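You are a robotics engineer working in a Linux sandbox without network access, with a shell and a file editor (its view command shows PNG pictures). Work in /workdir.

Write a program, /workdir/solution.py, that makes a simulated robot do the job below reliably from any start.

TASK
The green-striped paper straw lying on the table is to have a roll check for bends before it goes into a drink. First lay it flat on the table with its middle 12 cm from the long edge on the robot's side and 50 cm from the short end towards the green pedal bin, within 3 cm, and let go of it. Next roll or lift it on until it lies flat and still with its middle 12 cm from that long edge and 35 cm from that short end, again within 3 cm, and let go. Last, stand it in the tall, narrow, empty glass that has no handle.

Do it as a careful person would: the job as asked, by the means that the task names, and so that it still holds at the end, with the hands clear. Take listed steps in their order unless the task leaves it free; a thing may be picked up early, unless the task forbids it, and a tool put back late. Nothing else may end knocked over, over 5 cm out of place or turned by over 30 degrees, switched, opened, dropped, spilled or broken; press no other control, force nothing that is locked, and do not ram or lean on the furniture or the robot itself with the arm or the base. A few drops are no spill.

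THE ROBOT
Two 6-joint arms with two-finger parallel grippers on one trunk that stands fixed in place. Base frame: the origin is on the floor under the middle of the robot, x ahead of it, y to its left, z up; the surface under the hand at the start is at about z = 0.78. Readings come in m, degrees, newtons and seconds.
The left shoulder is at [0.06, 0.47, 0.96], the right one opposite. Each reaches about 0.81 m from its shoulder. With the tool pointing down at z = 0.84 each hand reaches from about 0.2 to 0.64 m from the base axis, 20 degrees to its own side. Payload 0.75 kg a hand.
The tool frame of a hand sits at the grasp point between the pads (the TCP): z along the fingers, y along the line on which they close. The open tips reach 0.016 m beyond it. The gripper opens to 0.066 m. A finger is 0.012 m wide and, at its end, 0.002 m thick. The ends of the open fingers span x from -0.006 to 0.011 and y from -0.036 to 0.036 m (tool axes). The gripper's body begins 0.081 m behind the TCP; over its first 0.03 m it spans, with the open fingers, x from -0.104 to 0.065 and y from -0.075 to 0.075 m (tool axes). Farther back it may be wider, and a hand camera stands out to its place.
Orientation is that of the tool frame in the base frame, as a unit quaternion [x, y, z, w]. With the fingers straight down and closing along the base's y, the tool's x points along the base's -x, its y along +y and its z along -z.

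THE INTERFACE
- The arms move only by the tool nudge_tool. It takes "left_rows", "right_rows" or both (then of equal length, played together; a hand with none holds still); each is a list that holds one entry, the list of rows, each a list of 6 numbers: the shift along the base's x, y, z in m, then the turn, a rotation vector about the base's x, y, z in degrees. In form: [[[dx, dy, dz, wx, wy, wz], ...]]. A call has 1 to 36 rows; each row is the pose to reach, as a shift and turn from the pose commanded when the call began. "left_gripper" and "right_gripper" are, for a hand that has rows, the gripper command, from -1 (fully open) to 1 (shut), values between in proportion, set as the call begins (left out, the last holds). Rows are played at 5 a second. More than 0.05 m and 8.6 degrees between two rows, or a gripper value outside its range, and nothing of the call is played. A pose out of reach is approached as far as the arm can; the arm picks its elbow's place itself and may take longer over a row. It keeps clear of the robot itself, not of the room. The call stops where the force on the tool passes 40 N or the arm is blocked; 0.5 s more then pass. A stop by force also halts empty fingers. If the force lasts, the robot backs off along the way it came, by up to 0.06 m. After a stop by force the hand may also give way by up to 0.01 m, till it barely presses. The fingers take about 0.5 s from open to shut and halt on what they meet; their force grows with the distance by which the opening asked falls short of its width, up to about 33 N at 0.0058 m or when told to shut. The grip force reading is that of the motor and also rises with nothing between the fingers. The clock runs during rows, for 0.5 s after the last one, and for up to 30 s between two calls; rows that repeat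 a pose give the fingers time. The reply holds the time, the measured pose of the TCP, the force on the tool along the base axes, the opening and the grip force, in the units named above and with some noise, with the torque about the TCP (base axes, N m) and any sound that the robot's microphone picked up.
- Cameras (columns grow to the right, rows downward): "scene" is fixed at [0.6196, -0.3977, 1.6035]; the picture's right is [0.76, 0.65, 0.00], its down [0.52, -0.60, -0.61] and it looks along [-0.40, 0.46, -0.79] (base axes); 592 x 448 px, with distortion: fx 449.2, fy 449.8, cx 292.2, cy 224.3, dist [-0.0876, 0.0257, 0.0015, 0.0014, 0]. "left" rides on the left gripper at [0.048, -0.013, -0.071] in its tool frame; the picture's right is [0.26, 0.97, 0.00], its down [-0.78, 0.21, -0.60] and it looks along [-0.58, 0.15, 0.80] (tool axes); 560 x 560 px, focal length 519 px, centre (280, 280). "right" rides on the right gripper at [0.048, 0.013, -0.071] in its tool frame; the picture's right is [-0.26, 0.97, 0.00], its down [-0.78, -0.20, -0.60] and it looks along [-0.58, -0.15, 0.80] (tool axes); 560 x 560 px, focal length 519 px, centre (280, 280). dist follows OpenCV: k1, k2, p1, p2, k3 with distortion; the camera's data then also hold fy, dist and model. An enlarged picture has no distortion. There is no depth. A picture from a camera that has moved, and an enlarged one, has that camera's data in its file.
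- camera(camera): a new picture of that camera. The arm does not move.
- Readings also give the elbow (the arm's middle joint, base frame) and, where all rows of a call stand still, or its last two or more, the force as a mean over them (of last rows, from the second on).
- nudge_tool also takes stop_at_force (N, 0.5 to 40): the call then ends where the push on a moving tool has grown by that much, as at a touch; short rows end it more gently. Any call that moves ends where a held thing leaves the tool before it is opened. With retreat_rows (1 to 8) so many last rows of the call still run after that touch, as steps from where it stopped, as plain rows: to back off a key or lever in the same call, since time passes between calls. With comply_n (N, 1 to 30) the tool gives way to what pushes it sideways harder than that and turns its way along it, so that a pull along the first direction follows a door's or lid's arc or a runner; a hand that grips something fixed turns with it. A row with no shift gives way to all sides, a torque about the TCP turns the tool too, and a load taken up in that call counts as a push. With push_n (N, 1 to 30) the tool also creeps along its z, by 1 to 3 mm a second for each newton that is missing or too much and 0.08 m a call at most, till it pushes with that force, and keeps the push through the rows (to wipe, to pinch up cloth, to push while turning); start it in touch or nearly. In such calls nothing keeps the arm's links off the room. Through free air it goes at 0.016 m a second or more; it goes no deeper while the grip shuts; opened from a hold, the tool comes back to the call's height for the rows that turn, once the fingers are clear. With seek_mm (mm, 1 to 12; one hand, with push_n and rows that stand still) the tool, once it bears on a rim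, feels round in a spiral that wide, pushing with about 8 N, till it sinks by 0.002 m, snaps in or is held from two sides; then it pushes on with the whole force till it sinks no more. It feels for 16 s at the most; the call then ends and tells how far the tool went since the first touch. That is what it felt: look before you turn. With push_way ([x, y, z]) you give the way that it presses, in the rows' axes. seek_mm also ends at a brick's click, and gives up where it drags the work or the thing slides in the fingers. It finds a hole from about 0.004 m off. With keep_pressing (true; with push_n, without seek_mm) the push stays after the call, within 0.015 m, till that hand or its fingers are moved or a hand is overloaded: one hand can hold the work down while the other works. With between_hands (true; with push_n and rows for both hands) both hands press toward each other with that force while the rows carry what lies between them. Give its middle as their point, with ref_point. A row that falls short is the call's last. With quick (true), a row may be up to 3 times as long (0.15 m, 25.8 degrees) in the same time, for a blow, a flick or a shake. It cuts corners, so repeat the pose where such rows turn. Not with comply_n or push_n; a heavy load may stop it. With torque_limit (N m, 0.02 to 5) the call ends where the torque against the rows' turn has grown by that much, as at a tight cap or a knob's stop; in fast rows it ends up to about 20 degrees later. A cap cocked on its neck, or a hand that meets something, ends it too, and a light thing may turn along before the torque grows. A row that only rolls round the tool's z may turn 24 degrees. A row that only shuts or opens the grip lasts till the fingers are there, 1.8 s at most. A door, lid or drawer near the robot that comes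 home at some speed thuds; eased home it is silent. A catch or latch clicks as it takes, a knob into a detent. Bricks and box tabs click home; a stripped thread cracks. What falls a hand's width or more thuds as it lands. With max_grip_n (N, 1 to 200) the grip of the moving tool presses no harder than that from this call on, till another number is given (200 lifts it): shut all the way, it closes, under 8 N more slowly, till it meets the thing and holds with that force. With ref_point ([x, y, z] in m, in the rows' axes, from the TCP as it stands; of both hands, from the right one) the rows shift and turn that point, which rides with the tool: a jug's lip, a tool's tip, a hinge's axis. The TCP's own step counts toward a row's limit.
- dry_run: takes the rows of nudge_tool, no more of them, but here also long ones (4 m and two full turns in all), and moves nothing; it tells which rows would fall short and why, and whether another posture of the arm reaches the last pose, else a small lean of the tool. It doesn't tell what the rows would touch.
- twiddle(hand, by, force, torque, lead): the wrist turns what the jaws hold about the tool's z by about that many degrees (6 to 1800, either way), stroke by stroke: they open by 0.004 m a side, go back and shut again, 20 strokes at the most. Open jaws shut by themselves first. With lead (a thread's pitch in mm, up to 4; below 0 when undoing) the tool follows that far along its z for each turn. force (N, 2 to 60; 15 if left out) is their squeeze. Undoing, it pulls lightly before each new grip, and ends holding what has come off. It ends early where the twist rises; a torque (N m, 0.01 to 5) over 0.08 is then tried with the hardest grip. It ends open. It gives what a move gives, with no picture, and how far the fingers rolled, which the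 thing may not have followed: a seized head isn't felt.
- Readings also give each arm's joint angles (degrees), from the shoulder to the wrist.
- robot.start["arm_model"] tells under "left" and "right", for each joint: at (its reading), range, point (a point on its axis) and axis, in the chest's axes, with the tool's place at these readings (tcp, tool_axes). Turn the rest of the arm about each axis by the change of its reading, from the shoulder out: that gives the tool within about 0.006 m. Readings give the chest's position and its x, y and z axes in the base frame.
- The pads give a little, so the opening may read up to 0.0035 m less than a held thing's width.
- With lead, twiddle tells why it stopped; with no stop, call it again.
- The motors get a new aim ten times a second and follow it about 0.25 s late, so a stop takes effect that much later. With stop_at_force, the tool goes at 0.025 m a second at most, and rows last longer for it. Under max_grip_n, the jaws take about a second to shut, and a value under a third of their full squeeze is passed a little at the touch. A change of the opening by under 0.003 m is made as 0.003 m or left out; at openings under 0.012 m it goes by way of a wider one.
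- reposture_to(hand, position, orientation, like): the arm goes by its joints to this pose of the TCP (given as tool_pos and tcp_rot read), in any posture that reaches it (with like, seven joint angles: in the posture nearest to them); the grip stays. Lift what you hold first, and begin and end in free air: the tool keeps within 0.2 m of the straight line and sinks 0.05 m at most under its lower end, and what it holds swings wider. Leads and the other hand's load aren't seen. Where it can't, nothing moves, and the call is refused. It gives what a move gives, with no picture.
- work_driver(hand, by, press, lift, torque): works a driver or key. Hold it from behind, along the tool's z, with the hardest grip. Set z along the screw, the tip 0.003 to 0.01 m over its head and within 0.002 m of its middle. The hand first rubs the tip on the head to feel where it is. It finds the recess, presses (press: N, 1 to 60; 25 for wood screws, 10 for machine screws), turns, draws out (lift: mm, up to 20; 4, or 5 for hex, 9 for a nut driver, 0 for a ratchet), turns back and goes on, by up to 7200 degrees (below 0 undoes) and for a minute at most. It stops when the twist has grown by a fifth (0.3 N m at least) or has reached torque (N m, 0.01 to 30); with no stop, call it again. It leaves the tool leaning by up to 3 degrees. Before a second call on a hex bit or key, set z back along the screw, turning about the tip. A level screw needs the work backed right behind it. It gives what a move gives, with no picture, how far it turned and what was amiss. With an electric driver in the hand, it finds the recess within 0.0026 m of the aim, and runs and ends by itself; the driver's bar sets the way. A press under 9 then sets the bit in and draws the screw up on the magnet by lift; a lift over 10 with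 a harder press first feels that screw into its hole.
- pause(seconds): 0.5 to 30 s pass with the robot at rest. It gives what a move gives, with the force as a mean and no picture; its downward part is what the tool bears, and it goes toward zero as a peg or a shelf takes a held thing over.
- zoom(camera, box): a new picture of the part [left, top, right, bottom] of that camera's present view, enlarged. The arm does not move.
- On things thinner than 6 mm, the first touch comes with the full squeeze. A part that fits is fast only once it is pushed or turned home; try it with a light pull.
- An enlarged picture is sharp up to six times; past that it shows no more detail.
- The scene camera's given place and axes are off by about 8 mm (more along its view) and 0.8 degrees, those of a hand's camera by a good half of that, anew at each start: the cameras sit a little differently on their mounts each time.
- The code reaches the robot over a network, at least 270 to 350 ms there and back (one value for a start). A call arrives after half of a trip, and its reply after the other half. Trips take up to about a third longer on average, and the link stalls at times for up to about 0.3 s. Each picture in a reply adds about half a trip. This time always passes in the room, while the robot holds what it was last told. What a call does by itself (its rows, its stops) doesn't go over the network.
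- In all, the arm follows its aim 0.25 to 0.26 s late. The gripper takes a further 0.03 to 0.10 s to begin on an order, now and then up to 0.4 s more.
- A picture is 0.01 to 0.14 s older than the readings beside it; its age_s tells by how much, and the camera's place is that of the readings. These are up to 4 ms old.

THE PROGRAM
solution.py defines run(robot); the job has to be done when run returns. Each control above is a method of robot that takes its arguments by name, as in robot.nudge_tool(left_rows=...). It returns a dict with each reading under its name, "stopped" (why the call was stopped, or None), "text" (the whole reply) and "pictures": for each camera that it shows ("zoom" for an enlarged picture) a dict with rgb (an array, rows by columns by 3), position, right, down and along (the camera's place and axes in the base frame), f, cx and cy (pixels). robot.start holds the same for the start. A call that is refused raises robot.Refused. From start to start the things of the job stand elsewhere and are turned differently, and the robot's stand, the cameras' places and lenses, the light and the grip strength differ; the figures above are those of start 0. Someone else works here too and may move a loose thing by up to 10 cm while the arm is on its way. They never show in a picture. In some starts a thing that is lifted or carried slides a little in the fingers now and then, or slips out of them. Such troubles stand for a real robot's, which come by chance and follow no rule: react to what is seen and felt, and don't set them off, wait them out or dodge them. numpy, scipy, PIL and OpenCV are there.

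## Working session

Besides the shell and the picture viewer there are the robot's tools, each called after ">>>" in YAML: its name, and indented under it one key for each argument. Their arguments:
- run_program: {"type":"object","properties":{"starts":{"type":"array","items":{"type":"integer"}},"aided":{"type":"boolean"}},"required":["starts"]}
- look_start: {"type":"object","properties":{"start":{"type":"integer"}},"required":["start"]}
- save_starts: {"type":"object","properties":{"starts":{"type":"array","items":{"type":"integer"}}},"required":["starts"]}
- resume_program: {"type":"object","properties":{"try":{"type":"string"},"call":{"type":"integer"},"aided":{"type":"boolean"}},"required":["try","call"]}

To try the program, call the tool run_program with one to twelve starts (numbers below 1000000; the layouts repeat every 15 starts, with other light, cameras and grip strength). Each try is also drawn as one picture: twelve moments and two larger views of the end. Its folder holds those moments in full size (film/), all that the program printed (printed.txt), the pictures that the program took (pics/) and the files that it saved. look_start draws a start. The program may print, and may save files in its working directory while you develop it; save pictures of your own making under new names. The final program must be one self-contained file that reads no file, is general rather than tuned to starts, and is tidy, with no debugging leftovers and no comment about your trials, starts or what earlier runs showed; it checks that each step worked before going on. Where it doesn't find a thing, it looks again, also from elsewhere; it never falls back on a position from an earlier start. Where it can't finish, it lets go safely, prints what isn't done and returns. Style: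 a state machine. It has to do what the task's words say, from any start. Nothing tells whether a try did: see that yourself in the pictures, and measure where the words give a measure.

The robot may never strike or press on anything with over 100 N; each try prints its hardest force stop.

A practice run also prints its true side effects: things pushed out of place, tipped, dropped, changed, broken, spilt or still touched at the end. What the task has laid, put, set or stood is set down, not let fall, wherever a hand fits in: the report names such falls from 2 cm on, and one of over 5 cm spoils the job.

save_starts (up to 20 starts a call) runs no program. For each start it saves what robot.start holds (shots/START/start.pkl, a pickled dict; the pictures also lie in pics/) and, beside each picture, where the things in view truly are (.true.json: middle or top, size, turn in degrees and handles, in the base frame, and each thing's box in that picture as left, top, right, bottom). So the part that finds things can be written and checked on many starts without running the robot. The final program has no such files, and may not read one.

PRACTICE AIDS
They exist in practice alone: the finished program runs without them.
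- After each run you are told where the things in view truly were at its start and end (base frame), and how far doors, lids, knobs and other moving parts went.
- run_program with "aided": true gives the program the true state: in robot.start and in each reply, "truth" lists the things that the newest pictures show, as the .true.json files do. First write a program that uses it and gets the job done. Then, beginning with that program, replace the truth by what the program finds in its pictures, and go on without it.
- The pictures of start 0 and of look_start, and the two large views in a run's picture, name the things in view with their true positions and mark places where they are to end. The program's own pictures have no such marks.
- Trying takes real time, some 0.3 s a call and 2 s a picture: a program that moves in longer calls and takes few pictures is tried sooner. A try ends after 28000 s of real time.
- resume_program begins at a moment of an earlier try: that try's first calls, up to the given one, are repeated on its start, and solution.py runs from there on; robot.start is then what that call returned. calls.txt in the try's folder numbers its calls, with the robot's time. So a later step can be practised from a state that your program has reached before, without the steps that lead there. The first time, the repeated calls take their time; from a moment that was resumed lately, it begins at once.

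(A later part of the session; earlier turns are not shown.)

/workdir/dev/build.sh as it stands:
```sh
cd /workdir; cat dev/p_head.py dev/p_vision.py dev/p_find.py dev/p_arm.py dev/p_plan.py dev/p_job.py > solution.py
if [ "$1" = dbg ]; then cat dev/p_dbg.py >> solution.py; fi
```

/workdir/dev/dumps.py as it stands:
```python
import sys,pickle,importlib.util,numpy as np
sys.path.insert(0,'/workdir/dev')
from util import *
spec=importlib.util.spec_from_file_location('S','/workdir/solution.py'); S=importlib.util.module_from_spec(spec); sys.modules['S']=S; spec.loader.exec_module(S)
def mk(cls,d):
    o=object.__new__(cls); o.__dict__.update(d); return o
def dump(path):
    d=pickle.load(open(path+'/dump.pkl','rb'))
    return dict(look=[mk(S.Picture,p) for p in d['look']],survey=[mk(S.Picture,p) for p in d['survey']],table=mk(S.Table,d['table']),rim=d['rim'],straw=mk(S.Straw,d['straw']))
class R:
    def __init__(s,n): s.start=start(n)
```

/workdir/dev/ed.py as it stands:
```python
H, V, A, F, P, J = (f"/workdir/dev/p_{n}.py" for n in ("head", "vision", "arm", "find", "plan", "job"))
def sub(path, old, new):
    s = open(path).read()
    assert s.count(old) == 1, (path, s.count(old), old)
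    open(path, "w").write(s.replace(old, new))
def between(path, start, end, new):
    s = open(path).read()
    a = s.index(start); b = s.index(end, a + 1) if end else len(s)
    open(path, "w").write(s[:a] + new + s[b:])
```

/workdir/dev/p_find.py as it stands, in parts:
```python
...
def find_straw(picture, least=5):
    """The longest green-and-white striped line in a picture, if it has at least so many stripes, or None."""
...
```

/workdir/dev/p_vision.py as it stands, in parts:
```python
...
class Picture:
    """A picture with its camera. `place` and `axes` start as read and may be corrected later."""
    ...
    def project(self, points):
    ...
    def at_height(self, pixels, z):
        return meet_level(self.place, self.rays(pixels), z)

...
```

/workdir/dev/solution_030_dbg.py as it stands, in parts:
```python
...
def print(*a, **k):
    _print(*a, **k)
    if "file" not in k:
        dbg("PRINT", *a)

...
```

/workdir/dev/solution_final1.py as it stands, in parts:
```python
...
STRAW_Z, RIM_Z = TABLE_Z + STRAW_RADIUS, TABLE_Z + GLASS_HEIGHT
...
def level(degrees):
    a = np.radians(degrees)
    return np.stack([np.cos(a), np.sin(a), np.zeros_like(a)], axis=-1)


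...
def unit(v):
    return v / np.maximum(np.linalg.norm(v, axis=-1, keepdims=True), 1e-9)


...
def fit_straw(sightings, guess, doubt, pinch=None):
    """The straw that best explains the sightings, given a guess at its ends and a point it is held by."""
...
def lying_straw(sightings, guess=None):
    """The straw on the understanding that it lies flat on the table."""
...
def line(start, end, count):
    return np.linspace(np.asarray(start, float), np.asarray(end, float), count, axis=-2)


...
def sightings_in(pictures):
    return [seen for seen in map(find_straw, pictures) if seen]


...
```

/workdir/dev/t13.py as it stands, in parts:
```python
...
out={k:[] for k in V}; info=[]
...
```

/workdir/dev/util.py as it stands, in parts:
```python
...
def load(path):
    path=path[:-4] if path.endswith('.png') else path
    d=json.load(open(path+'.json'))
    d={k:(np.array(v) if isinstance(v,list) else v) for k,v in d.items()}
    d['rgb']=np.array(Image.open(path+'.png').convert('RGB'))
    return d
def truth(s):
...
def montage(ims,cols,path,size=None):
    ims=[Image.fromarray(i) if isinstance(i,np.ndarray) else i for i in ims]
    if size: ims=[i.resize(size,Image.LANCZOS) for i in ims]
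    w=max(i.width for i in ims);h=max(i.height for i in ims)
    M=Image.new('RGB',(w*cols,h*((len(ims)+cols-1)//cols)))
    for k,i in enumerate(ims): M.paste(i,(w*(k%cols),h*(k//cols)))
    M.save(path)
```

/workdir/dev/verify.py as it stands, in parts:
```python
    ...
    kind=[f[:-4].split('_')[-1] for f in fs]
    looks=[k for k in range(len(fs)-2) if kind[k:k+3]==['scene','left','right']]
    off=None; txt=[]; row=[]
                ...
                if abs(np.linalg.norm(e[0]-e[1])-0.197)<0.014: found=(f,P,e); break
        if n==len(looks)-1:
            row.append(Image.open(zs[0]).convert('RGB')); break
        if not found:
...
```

View /tmp/verify.png

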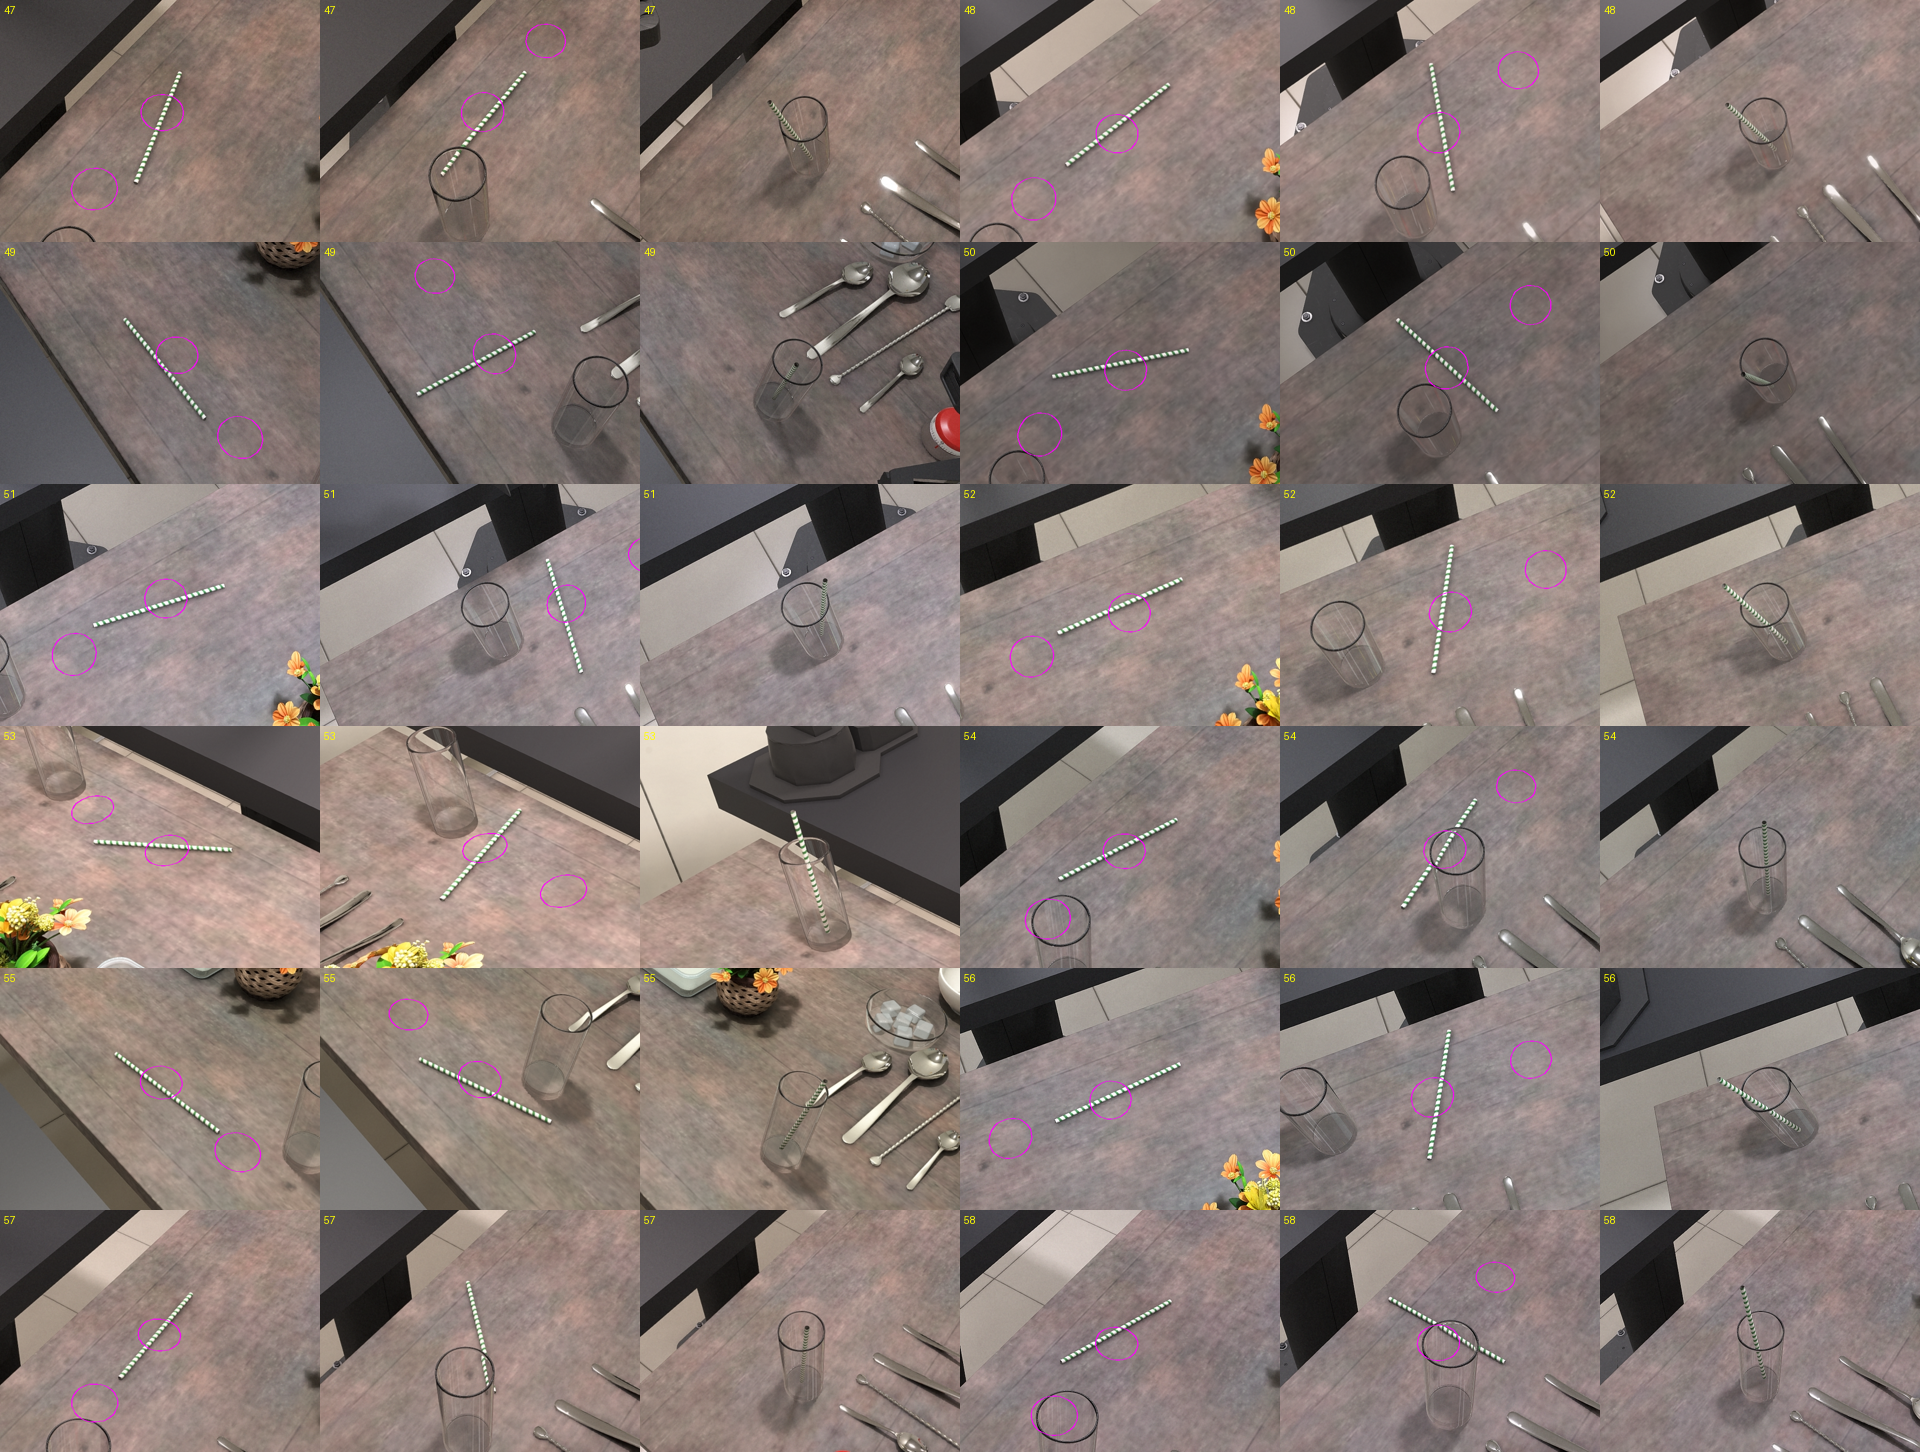

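```bash
cd /workdir/dev; sed -i "s/looks=\[k for k in range(len(fs)-2) if kind\[k:k+3\]==\['scene','left','right'\]\]/looks=[k for k in range(3,len(fs)-2) if kind[k:k+3]==['scene','left','right']]/" verify.py
python3 - <<'EOF'
s=open('verify.py').read()
s=s.replace("""        if n==len(looks)-1:
""","""        if not found and n<len(looks)-1:   # one end hidden: measure from the end that is seen
            for f in zs[1:2]:
                P=Picture(load(f),'scene'); seen=find_straw(P)
                if seen:
                    e=P.at_height(seen.pixels,STRAW_Z); g=np.array(T['tall glass']['centre'])
                    e=e[np.argsort(np.linalg.norm(P.project(e)-P.project(g+[0,0,.075]),axis=1))[::-1]]
                    txt.append(f'(shown {np.linalg.norm(e[0]-e[1]):.3f})')
                    found=(f,P,np.array([e[0],e[0]+0.197*unit(e[1]-e[0])]))
        if n==len(looks)-1:
""")
open('verify.py','w').write(s)
EOF
python3 verify.py 32
```

```text
47 4 looks ['11.7,49.8', '12.0,35.8']
48 4 looks ['11.7,50.4', '11.9,35.1']
49 4 looks ['11.7,50.0', '11.8,35.6']
50 4 looks ['11.5,50.1', '12.1,35.2']
51 4 looks ['11.7,50.5', '12.4,35.6']
52 4 looks ['11.3,50.5', '11.5,35.4']
53 4 looks ['11.6,50.2', '12.5,36.8']
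54 4 looks ['11.5,50.0', '12.0,34.6']
55 4 looks ['12.3,50.4', '12.0,35.4']
56 4 looks ['11.7,49.6', '11.9,34.2']
57 4 looks ['11.5,50.1', '(shown 0.182)', '11.8,34.6']
58 4 looks ['11.0,50.2', '11.3,35.2']
```

>>> run_program:
  starts: [1004,1005,1006,20018,20021,20025,300008,300010,300014,654321,777777,912345]

```text
start 1004: the program ran to its end; ended at 342 s after 239 calls; force stops 0; side effects: none; picture: runs/033_start1004/film.png
truly, at the start (base frame, m): paper straw middle [0.485, 0.132, 0.783], turned -90.0 degrees; table front strip top [0.375, 0.3, 0.78], turned -90.0 degrees; tall glass top [0.364, -0.196, 0.794], turned -120.0 degrees; tall glass middle [0.364, -0.196, 0.855], turned -120.0 degrees; artificial flower bunch middle [0.644, 0.107, 0.877], turned -90.0 degrees; dial middle [0.59, -0.34, 0.828], turned to 0.0 degrees (shut 0.0, open 355.0); teaspoon middle [0.59, -0.24, 0.787], turned 5.0 degrees; kitchen timer middle [0.59, -0.34, 0.797], turned -90.0 degrees
truly, at the end (base frame, m): paper straw middle [0.373, -0.182, 0.89], turned -110.0 degrees; table front strip top [0.375, 0.3, 0.78], turned -90.0 degrees; tall glass top [0.364, -0.196, 0.794], turned -120.0 degrees; tall glass middle [0.364, -0.196, 0.855], turned -120.0 degrees; dial middle [0.59, -0.34, 0.828], turned to 0.0 degrees (shut 0.0, open 355.0); kitchen timer middle [0.59, -0.34, 0.797], turned -90.0 degrees
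truly, parts that move: dial turns from 0 (shut) to 355 (open) degrees: 0 at the start, 0 to 0 on the way, 0 at the end
solution.py:469: RuntimeWarning: invalid value encountered in sqrt
  spread = np.sqrt(np.diag(np.linalg.inv(fit.jac.T @ fit.jac)).max())
Done: the straw lies 11.9 cm from the edge, 49.7 cm from the end.
Done: the straw lies 11.9 cm from the edge, 35.1 cm from the end.
Done: the straw stands in the glass.

start 1005: the program ran to its end; ended at 322 s after 230 calls; force stops 0; side effects: none; picture: runs/033_start1005/film.png
truly, at the start (base frame, m): paper straw middle [0.44, 0.128, 0.783], turned -90.0 degrees; table front strip top [0.325, 0.35, 0.78], turned -90.0 degrees; tall glass middle [0.35, -0.155, 0.855], turned -70.0 degrees; artificial flower bunch middle [0.594, 0.157, 0.877], turned -90.0 degrees; spoon middle [0.57, -0.092, 0.789], turned -4.0 degrees; teaspoon middle [0.54, -0.262, 0.787], turned 5.0 degrees; woven flower basket middle [0.607, 0.165, 0.826], turned -90.0 degrees; serving spoon middle [0.6, -0.157, 0.791], turned 3.0 degrees; bar spoon middle [0.61, -0.217, 0.784], turned -2.0 degrees; clear plastic tub middle [0.6, 0.35, 0.812], turned -88.0 degrees; coconut jelly middle [0.599, 0.35, 0.79]; ice cube middle [0.722, -0.087, 0.796], turned -145.0 degrees; ice cube middle [0.722, -0.046, 0.796], turned 143.0 degrees
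truly, at the end (base frame, m): paper straw middle [0.331, -0.158, 0.891], turned 7.0 degrees; table front strip top [0.325, 0.35, 0.78], turned -90.0 degrees; tall glass top [0.35, -0.155, 0.794], turned -70.0 degrees; dial middle [0.54, -0.362, 0.828], turned to 0.0 degrees (shut 0.0, open 355.0); kitchen timer middle [0.54, -0.362, 0.797], turned -90.0 degrees; tall glass middle [0.35, -0.155, 0.855], turned -70.0 degrees; clear plastic tub middle [0.6, 0.35, 0.812], turned -88.0 degrees; coconut jelly middle [0.599, 0.35, 0.79]
truly, parts that move: dial turns from 0 (shut) to 355 (open) degrees: 0 at the start, 0 to 0 on the way, 0 at the end
Done: the straw lies 12.0 cm from the edge, 50.3 cm from the end.
Done: the straw lies 12.5 cm from the edge, 34.7 cm from the end.
Done: the straw stands in the glass.

start 1006: the program ran to its end; ended at 305 s after 225 calls; force stops 0; side effects: none; picture: runs/033_start1006/film.png
truly, at the start (base frame, m): paper straw middle [0.432, 0.273, 0.783], turned -90.0 degrees; table front strip top [0.375, 0.35, 0.78], turned -90.0 degrees; tall glass top [0.36, -0.192, 0.794], turned 126.0 degrees; tall glass middle [0.36, -0.192, 0.855], turned 126.0 degrees; teaspoon middle [0.59, -0.266, 0.787], turned 5.0 degrees; artificial flower bunch middle [0.644, 0.158, 0.877], turned -90.0 degrees; spoon middle [0.62, -0.096, 0.789], turned -4.0 degrees; dial middle [0.59, -0.366, 0.828], turned to 0.0 degrees (shut 0.0, open 355.0); kitchen timer middle [0.59, -0.366, 0.797], turned -90.0 degrees; serving spoon middle [0.65, -0.161, 0.791], turned 3.0 degrees; bar spoon middle [0.66, -0.221, 0.784], turned -2.0 degrees; woven flower basket middle [0.657, 0.165, 0.826], turned -90.0 degrees
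truly, at the end (base frame, m): paper straw middle [0.363, -0.188, 0.893], turned -148.0 degrees; table front strip top [0.375, 0.35, 0.78], turned -90.0 degrees; tall glass top [0.36, -0.192, 0.794], turned 126.0 degrees; tall glass middle [0.36, -0.192, 0.855], turned 126.0 degrees; dial middle [0.59, -0.366, 0.828], turned to 0.0 degrees (shut 0.0, open 355.0); kitchen timer middle [0.59, -0.366, 0.797], turned -90.0 degrees
truly, parts that move: dial turns from 0 (shut) to 355 (open) degrees: 0 at the start, 0 to 0 on the way, 0 at the end
Done: the straw lies 11.6 cm from the edge, 49.8 cm from the end.
Done: the straw lies 12.1 cm from the edge, 34.7 cm from the end.
Done: the straw stands in the glass.

start 20018: the program ran to its end; ended at 336 s after 260 calls; force stops 0; side effects: none; picture: runs/033_start20018/film.png
truly, at the start (base frame, m): paper straw middle [0.405, 0.245, 0.783], turned -90.0 degrees; table front strip top [0.325, 0.3, 0.78], turned -90.0 degrees; tall glass middle [0.308, -0.174, 0.855], turned 73.0 degrees; artificial flower bunch middle [0.594, 0.107, 0.877], turned -90.0 degrees; woven flower basket middle [0.607, 0.115, 0.826], turned -90.0 degrees; clear plastic tub middle [0.6, 0.3, 0.812], turned -88.0 degrees; coconut jelly middle [0.599, 0.3, 0.79]; spoon middle [0.57, -0.088, 0.789], turned -4.0 degrees; teaspoon middle [0.54, -0.258, 0.787], turned 5.0 degrees; dial middle [0.54, -0.358, 0.828], turned to 0.0 degrees (shut 0.0, open 355.0)
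truly, at the end (base frame, m): paper straw middle [0.309, -0.175, 0.893], turned 20.0 degrees; table front strip top [0.325, 0.3, 0.78], turned -90.0 degrees; tall glass top [0.308, -0.174, 0.794], turned 73.0 degrees; dial middle [0.54, -0.358, 0.828], turned to 0.0 degrees (shut 0.0, open 355.0); tall glass middle [0.308, -0.174, 0.855], turned 73.0 degrees; kitchen timer middle [0.54, -0.358, 0.797], turned -90.0 degrees; clear plastic tub middle [0.6, 0.3, 0.812], turned -88.0 degrees; coconut jelly middle [0.599, 0.3, 0.79]
truly, parts that move: dial turns from 0 (shut) to 355 (open) degrees: 0 at the start, 0 to 0 on the way, 0 at the end
Done: the straw lies 12.5 cm from the edge, 48.8 cm from the end.
Done: the straw lies 12.8 cm from the edge, 36.3 cm from the end.
Done: the straw stands in the glass.

start 20021: the program ran to its end; ended at 327 s after 247 calls; force stops 0; side effects: none; picture: runs/033_start20021/film.png
truly, at the start (base frame, m): paper straw middle [0.316, 0.257, 0.783], turned -90.0 degrees; table front strip top [0.375, 0.35, 0.78], turned -90.0 degrees; tall glass middle [0.375, -0.215, 0.855], turned 143.0 degrees; artificial flower bunch middle [0.644, 0.157, 0.877], turned -90.0 degrees; woven flower basket middle [0.657, 0.165, 0.826], turned -90.0 degrees; clear plastic tub middle [0.65, 0.35, 0.812], turned -88.0 degrees; coconut jelly middle [0.649, 0.35, 0.79]; dial middle [0.59, -0.297, 0.828], turned to 0.0 degrees (shut 0.0, open 355.0)
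truly, at the end (base frame, m): paper straw middle [0.375, -0.233, 0.891], turned 70.0 degrees; table front strip top [0.375, 0.35, 0.78], turned -90.0 degrees; tall glass top [0.375, -0.215, 0.794], turned 143.0 degrees; tall glass middle [0.375, -0.215, 0.855], turned 143.0 degrees; dial middle [0.59, -0.297, 0.828], turned to 0.0 degrees (shut 0.0, open 355.0); kitchen timer middle [0.59, -0.297, 0.797], turned -90.0 degrees
truly, parts that move: dial turns from 0 (shut) to 355 (open) degrees: 0 at the start, 0 to 0 on the way, 0 at the end
Done: the straw lies 11.7 cm from the edge, 49.9 cm from the end.
Done: the straw lies 12.2 cm from the edge, 34.7 cm from the end.
Done: the straw stands in the glass.

start 20025: the program ran to its end; ended at 354 s after 263 calls; force stops 0; side effects: none; picture: runs/033_start20025/film.png
truly, at the start (base frame, m): paper straw middle [0.44, 0.128, 0.783], turned -90.0 degrees; tall glass middle [0.35, -0.155, 0.855], turned -70.0 degrees; artificial flower bunch middle [0.594, 0.158, 0.877], turned -90.0 degrees; woven flower basket middle [0.607, 0.165, 0.826], turned -90.0 degrees; spoon middle [0.57, -0.092, 0.789], turned -4.0 degrees; clear plastic tub middle [0.6, 0.35, 0.812], turned -88.0 degrees; coconut jelly middle [0.599, 0.35, 0.79]; teaspoon middle [0.54, -0.262, 0.787], turned 5.0 degrees; dial middle [0.54, -0.362, 0.828], turned to 0.0 degrees (shut 0.0, open 355.0)
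truly, at the end (base frame, m): paper straw middle [0.341, -0.172, 0.892], turned 66.0 degrees; table front strip top [0.325, 0.35, 0.78], turned -90.0 degrees; tall glass top [0.35, -0.155, 0.794], turned -70.0 degrees; dial middle [0.54, -0.362, 0.828], turned to 0.0 degrees (shut 0.0, open 355.0); kitchen timer middle [0.54, -0.362, 0.797], turned -90.0 degrees; tall glass middle [0.35, -0.155, 0.855], turned -70.0 degrees; clear plastic tub middle [0.6, 0.35, 0.812], turned -88.0 degrees; coconut jelly middle [0.599, 0.35, 0.79]
truly, parts that move: dial turns from 0 (shut) to 355 (open) degrees: 0 at the start, 0 to 0 on the way, 0 at the end
Done: the straw lies 12.3 cm from the edge, 49.8 cm from the end.
Done: the straw lies 11.9 cm from the edge, 34.8 cm from the end.
Done: the straw stands in the glass.

start 300008: the program ran to its end; ended at 327 s after 248 calls; force stops 0; side effects: none; picture: runs/033_start300008/film.png
truly, at the start (base frame, m): paper straw middle [0.405, 0.245, 0.783], turned -90.0 degrees; table front strip top [0.325, 0.3, 0.78], turned -90.0 degrees; tall glass middle [0.308, -0.174, 0.855], turned 73.0 degrees; artificial flower bunch middle [0.594, 0.108, 0.877], turned -90.0 degrees; woven flower basket middle [0.607, 0.115, 0.826], turned -90.0 degrees; teaspoon middle [0.54, -0.258, 0.787], turned 5.0 degrees; dial middle [0.54, -0.358, 0.828], turned to 0.0 degrees (shut 0.0, open 355.0); spoon middle [0.57, -0.088, 0.789], turned -4.0 degrees; kitchen timer middle [0.54, -0.358, 0.797], turned -90.0 degrees; clear plastic tub middle [0.6, 0.3, 0.812], turned -88.0 degrees; coconut jelly middle [0.599, 0.3, 0.79]; bar spoon middle [0.61, -0.213, 0.784], turned -2.0 degrees; serving spoon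 middle [0.6, -0.153, 0.791], turned 3.0 degrees
truly, at the end (base frame, m): paper straw middle [0.308, -0.171, 0.893], turned 64.0 degrees; table front strip top [0.325, 0.3, 0.78], turned -90.0 degrees; tall glass top [0.308, -0.174, 0.794], turned 73.0 degrees; dial middle [0.54, -0.358, 0.828], turned to 0.0 degrees (shut 0.0, open 355.0); tall glass middle [0.308, -0.174, 0.855], turned 73.0 degrees; kitchen timer middle [0.54, -0.358, 0.797], turned -90.0 degrees; clear plastic tub middle [0.6, 0.3, 0.812], turned -88.0 degrees; coconut jelly middle [0.599, 0.3, 0.79]
truly, parts that move: dial turns from 0 (shut) to 355 (open) degrees: 0 at the start, 0 to 0 on the way, 0 at the end
Done: the straw lies 12.2 cm from the edge, 49.3 cm from the end.
Done: the straw lies 12.7 cm from the edge, 36.4 cm from the end.
Done: the straw stands in the glass.

start 300010: the program ran to its end; ended at 300 s after 231 calls; force stops 0; side effects: none; picture: runs/033_start300010/film.png
truly, at the start (base frame, m): paper straw middle [0.492, 0.026, 0.783], turned -90.0 degrees; table front strip top [0.375, 0.3, 0.78], turned -90.0 degrees; tall glass middle [0.454, -0.15, 0.855], turned -110.0 degrees; artificial flower bunch middle [0.644, 0.107, 0.877], turned -90.0 degrees; teaspoon middle [0.622, -0.29, 0.787], turned 5.0 degrees; dial middle [0.622, -0.39, 0.828], turned to 0.0 degrees (shut 0.0, open 355.0); spoon middle [0.652, -0.12, 0.789], turned -4.0 degrees; kitchen timer middle [0.622, -0.39, 0.797], turned -90.0 degrees
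truly, at the end (base frame, m): paper straw middle [0.445, -0.165, 0.891], turned 59.0 degrees; table front strip top [0.375, 0.3, 0.78], turned -90.0 degrees; tall glass top [0.454, -0.15, 0.794], turned -110.0 degrees; tall glass middle [0.454, -0.15, 0.855], turned -110.0 degrees; dial middle [0.622, -0.39, 0.828], turned to 0.0 degrees (shut 0.0, open 355.0); kitchen timer middle [0.622, -0.39, 0.797], turned -90.0 degrees
truly, parts that move: dial turns from 0 (shut) to 355 (open) degrees: 0 at the start, 0 to 0 on the way, 0 at the end
Done: the straw lies 12.3 cm from the edge, 49.9 cm from the end.
Done: the straw lies 12.2 cm from the edge, 34.3 cm from the end.
Done: the straw stands in the glass.

start 300014: the program ran to its end; ended at 325 s after 231 calls; force stops 0; side effects: none; picture: runs/033_start300014/film.png
truly, at the start (base frame, m): paper straw middle [0.485, 0.132, 0.783], turned -90.0 degrees; table front strip top [0.375, 0.3, 0.78], turned -90.0 degrees; tall glass middle [0.364, -0.196, 0.855], turned -120.0 degrees; artificial flower bunch middle [0.644, 0.107, 0.877], turned -90.0 degrees; dial middle [0.59, -0.34, 0.828], turned to 0.0 degrees (shut 0.0, open 355.0); teaspoon middle [0.59, -0.24, 0.787], turned 5.0 degrees; kitchen timer middle [0.59, -0.34, 0.797], turned -90.0 degrees; woven flower basket middle [0.657, 0.115, 0.826], turned -90.0 degrees; spoon middle [0.62, -0.07, 0.789], turned -4.0 degrees; bar spoon middle [0.66, -0.195, 0.784], turned -2.0 degrees; serving spoon middle [0.65, -0.135, 0.791], turned 3.0 degrees; clear plastic tub middle [0.65, 0.3, 0.812], turned -88.0 degrees; coconut jelly middle [0.649, 0.3, 0.79]
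truly, at the end (base frame, m): paper straw middle [0.378, -0.207, 0.891], turned 155.0 degrees; table front strip top [0.375, 0.3, 0.78], turned -90.0 degrees; tall glass top [0.364, -0.196, 0.794], turned -120.0 degrees; tall glass middle [0.364, -0.196, 0.855], turned -120.0 degrees; dial middle [0.59, -0.34, 0.828], turned to 0.0 degrees (shut 0.0, open 355.0); kitchen timer middle [0.59, -0.34, 0.797], turned -90.0 degrees
truly, parts that move: dial turns from 0 (shut) to 355 (open) degrees: 0 at the start, 0 to 0 on the way, 0 at the end
Done: the straw lies 12.0 cm from the edge, 49.8 cm from the end.
Done: the straw lies 11.9 cm from the edge, 35.0 cm from the end.
Done: the straw stands in the glass.

start 654321: the program ran to its end; ended at 322 s after 232 calls; force stops 0; side effects: none; picture: runs/033_start654321/film.png
truly, at the start (base frame, m): paper straw middle [0.516, 0.046, 0.783], turned -90.0 degrees; table front strip top [0.425, 0.3, 0.78], turned -90.0 degrees; tall glass top [0.417, -0.204, 0.794], turned 27.0 degrees; tall glass middle [0.417, -0.204, 0.855], turned 27.0 degrees; dial middle [0.64, -0.361, 0.828], turned to 0.0 degrees (shut 0.0, open 355.0); kitchen timer middle [0.64, -0.361, 0.797], turned -90.0 degrees; teaspoon middle [0.64, -0.261, 0.787], turned 5.0 degrees; artificial flower bunch middle [0.694, 0.108, 0.877], turned -90.0 degrees; bar spoon middle [0.71, -0.216, 0.784], turned -2.0 degrees; woven flower basket middle [0.707, 0.115, 0.826], turned -90.0 degrees; spoon middle [0.67, -0.091, 0.789], turned -4.0 degrees; serving spoon middle [0.7, -0.156, 0.791], turned 3.0 degrees; clear plastic tub middle [0.7, 0.3, 0.812], turned -88.0 degrees
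truly, at the end (base frame, m): paper straw middle [0.431, -0.213, 0.891], turned 159.0 degrees; table front strip top [0.425, 0.3, 0.78], turned -90.0 degrees; tall glass top [0.417, -0.204, 0.794], turned 27.0 degrees; tall glass middle [0.417, -0.204, 0.855], turned 27.0 degrees; dial middle [0.64, -0.361, 0.828], turned to 0.0 degrees (shut 0.0, open 355.0)
truly, parts that move: dial turns from 0 (shut) to 355 (open) degrees: 0 at the start, 0 to 0 on the way, 0 at the end
Done: the straw lies 11.8 cm from the edge, 49.4 cm from the end.
Done: the straw lies 12.1 cm from the edge, 34.5 cm from the end.
Done: the straw stands in the glass.

start 777777: the program ran to its end; ended at 293 s after 222 calls; force stops 0; side effects: none; picture: runs/033_start777777/film.png
truly, at the start (base frame, m): paper straw middle [0.432, 0.132, 0.783], turned -90.0 degrees; table front strip top [0.375, 0.3, 0.78], turned -90.0 degrees; tall glass middle [0.456, -0.248, 0.855], turned -17.0 degrees; artificial flower bunch middle [0.644, 0.107, 0.877], turned -90.0 degrees; dial middle [0.59, -0.338, 0.828], turned to 0.0 degrees (shut 0.0, open 355.0); woven flower basket middle [0.657, 0.115, 0.826], turned -90.0 degrees; kitchen timer middle [0.59, -0.338, 0.797], turned -90.0 degrees; teaspoon middle [0.59, -0.238, 0.787], turned 5.0 degrees; spoon middle [0.62, -0.068, 0.789], turned -4.0 degrees; clear plastic tub middle [0.65, 0.3, 0.812], turned -88.0 degrees; coconut jelly middle [0.649, 0.3, 0.79]; bar spoon middle [0.66, -0.193, 0.784], turned -2.0 degrees; serving spoon middle [0.65, -0.133, 0.791], turned 3.0 degrees
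truly, at the end (base frame, m): paper straw middle [0.471, -0.24, 0.891], turned -134.0 degrees; table front strip top [0.375, 0.3, 0.78], turned -90.0 degrees; tall glass top [0.456, -0.248, 0.794], turned -17.0 degrees; tall glass middle [0.456, -0.248, 0.855], turned -17.0 degrees; dial middle [0.59, -0.338, 0.828], turned to 0.0 degrees (shut 0.0, open 355.0); kitchen timer middle [0.59, -0.338, 0.797], turned -90.0 degrees
truly, parts that move: dial turns from 0 (shut) to 355 (open) degrees: 0 at the start, 0 to 0 on the way, 0 at the end
Done: the straw lies 11.6 cm from the edge, 49.9 cm from the end.
Done: the straw lies 11.7 cm from the edge, 34.9 cm from the end.
Done: the straw stands in the glass.

start 912345: the program ran to its end; ended at 295 s after 224 calls; force stops 0; side effects: none; picture: runs/033_start912345/film.png
truly, at the start (base frame, m): paper straw middle [0.44, 0.128, 0.783], turned -90.0 degrees; table front strip top [0.325, 0.35, 0.78], turned -90.0 degrees; tall glass middle [0.35, -0.155, 0.855], turned -70.0 degrees; artificial flower bunch middle [0.594, 0.157, 0.877], turned -90.0 degrees; teaspoon middle [0.54, -0.262, 0.787], turned 5.0 degrees; woven flower basket middle [0.607, 0.165, 0.826], turned -90.0 degrees; spoon middle [0.57, -0.092, 0.789], turned -4.0 degrees; kitchen timer middle [0.54, -0.362, 0.797], turned -90.0 degrees; bar spoon middle [0.61, -0.217, 0.784], turned -2.0 degrees; serving spoon middle [0.6, -0.157, 0.791], turned 3.0 degrees; clear plastic tub middle [0.6, 0.35, 0.812], turned -88.0 degrees; coconut jelly middle [0.599, 0.35, 0.79]
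truly, at the end (base frame, m): paper straw middle [0.332, -0.158, 0.891], turned 11.0 degrees; table front strip top [0.325, 0.35, 0.78], turned -90.0 degrees; tall glass top [0.35, -0.155, 0.794], turned -70.0 degrees; dial middle [0.54, -0.362, 0.828], turned to 0.0 degrees (shut 0.0, open 355.0); kitchen timer middle [0.54, -0.362, 0.797], turned -90.0 degrees; tall glass middle [0.35, -0.155, 0.855], turned -70.0 degrees; clear plastic tub middle [0.6, 0.35, 0.812], turned -88.0 degrees; coconut jelly middle [0.599, 0.35, 0.79]
truly, parts that move: dial turns from 0 (shut) to 355 (open) degrees: 0 at the start, 0 to 0 on the way, 0 at the end
Done: the straw lies 12.2 cm from the edge, 49.9 cm from the end.
Done: the straw lies 11.6 cm from the edge, 34.7 cm from the end.
Done: the straw stands in the glass.
```

```bash
cd /workdir/dev; python3 verify.py 33 2>&1 | grep -v Warn; cat > /tmp/e.py <<'EOF'
import sys; sys.path.insert(0,'/workdir/dev')
from ed import *
sub(F,'''    spread = np.sqrt(np.diag(np.linalg.inv(fit.jac.T @ fit.jac)).max())
''','''    spread = np.linalg.norm(np.linalg.pinv(fit.jac), axis=1).max() if np.linalg.cond(fit.jac) < 1e6 else np.inf
''')
EOF
python3 /tmp/e.py; cd ..; sh dev/build.sh; diff dev/solution_final1.py solution.py; cp solution.py dev/solution_final2.py; cd dev; cat > /tmp/t.py <<'EOF'
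import sys; sys.path.insert(0,'/workdir/dev')
from dumps import *
import S
ls=S.least_squares; out=[]
def spy(f,x,**k):
    r=ls(f,x,**k)
    if len(x)==6: out.append((np.linalg.cond(r.jac),np.sqrt(np.diag(np.linalg.inv(r.jac.T@r.jac)).max()),np.linalg.norm(np.linalg.pinv(r.jac),axis=1).max()))
    return r
S.least_squares=spy
for L in range(15):
    d=pickle.load(open(f'dumps/{L}/dump.pkl','rb')); sg=S.sightings_in([mk(S.Picture,p) for p in d['look']+d['survey']])
    for a in range(len(sg)-1):
        f=S.lying_straw(sg[a:a+2]); S.fit_straw(sg[a:a+2],f.ends,0.1)
o=np.array(out); print(len(o),'fits; cond',np.percentile(o[:,0],[50,95,100]),'max difference old/new',np.abs(o[:,1]-o[:,2]).max())
EOF
python3 /tmp/t.py
```

```text
1004 4 looks ['11.3,50.0', '11.4,35.2']
1005 4 looks ['11.4,50.2', '11.8,34.6']
1006 4 looks ['(shown 0.059)', '12.6,36.7', '11.7,34.7']
20018 4 looks ['12.0,49.3', '12.0,37.1']
20021 4 looks ['11.2,50.7', '11.8,35.6']
20025 4 looks ['11.8,49.9', '11.2,35.0']
300008 4 looks ['11.8,49.2', '(shown 0.177)', '12.3,36.3']
300010 4 looks ['12.0,50.6', '11.7,34.7']
300014 4 looks ['11.3,49.6', '11.1,34.8']
654321 4 looks ['11.2,50.0', '11.5,34.8']
777777 4 looks ['11.1,50.0', '11.2,34.6']
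912345 4 looks ['11.7,50.0', '11.0,34.8']
469c469
<     spread = np.sqrt(np.diag(np.linalg.inv(fit.jac.T @ fit.jac)).max())
---
>     spread = np.linalg.norm(np.linalg.pinv(fit.jac), axis=1).max() if np.linalg.cond(fit.jac) < 1e6 else np.inf
98 fits; cond [  6.94081479  62.77942401 106.80193849] max difference old/new 1.915134717478395e-15
```

```bash
cd /workdir/dev; cat > /tmp/t.py <<'EOF'
import sys; sys.path.insert(0,'/workdir/dev')
from dumps import *
from S import *
from PIL import ImageDraw
d='/workdir/runs/033_start1006'; T=truth(1006); edge=np.array(T['edge'])
fs=sorted(glob.glob(d+'/pics/*.png'),key=lambda f:int(os.path.basename(f).split('_')[0]))
kind=[f[:-4].split('_')[-1] for f in fs]
looks=[k for k in range(3,len(fs)-2) if kind[k:k+3]==['scene','left','right']]
k=looks[1]; ims=[]
for f in fs[k:k+8]:
    c=f[:-4].split('_')[-1]; P=Picture(load(f),'scene' if c=='zoom' else c); im=Image.open(f).convert('RGB'); dr=ImageDraw.Draw(im)
    for v in (0.5,0.35):
        m=np.array([edge[0]+0.12,edge[1]+v,STRAW_Z]); dr.line([tuple(q) for q in P.project(m+0.03*level(np.arange(0,361,10.)))],fill=(255,0,255),width=2)
    s=find_straw(P)
    if s:
        e=P.at_height(s.pixels,STRAW_Z); print(os.path.basename(f),s.stripes,'length',np.linalg.norm(e[0]-e[1]).round(3),'raw middle',(100*(e.mean(0)[:2]-edge)).round(1))
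    dr.text((4,4),os.path.basename(f),fill=(255,255,0)); ims.append(im)
montage(ims[:6],3,'/tmp/m.png',size=(440,380))
EOF
python3 /tmp/t.py
```

```text
105_left.png 22 length 0.175 raw middle [ 7.2 54.8]
106_right.png 12 length 0.111 raw middle [15.2 46.8]
107_zoom.png 6 length 0.059 raw middle [11.9 44.6]
111_zoom.png 6 length 0.059 raw middle [11.9 44.7]
113_zoom.png 6 length 0.059 raw middle [11.9 44.7]
114_left.png 19 length 0.154 raw middle [10.2 51.3]
116_left.png 21 length 0.166 raw middle [ 9.9 52.2]
```

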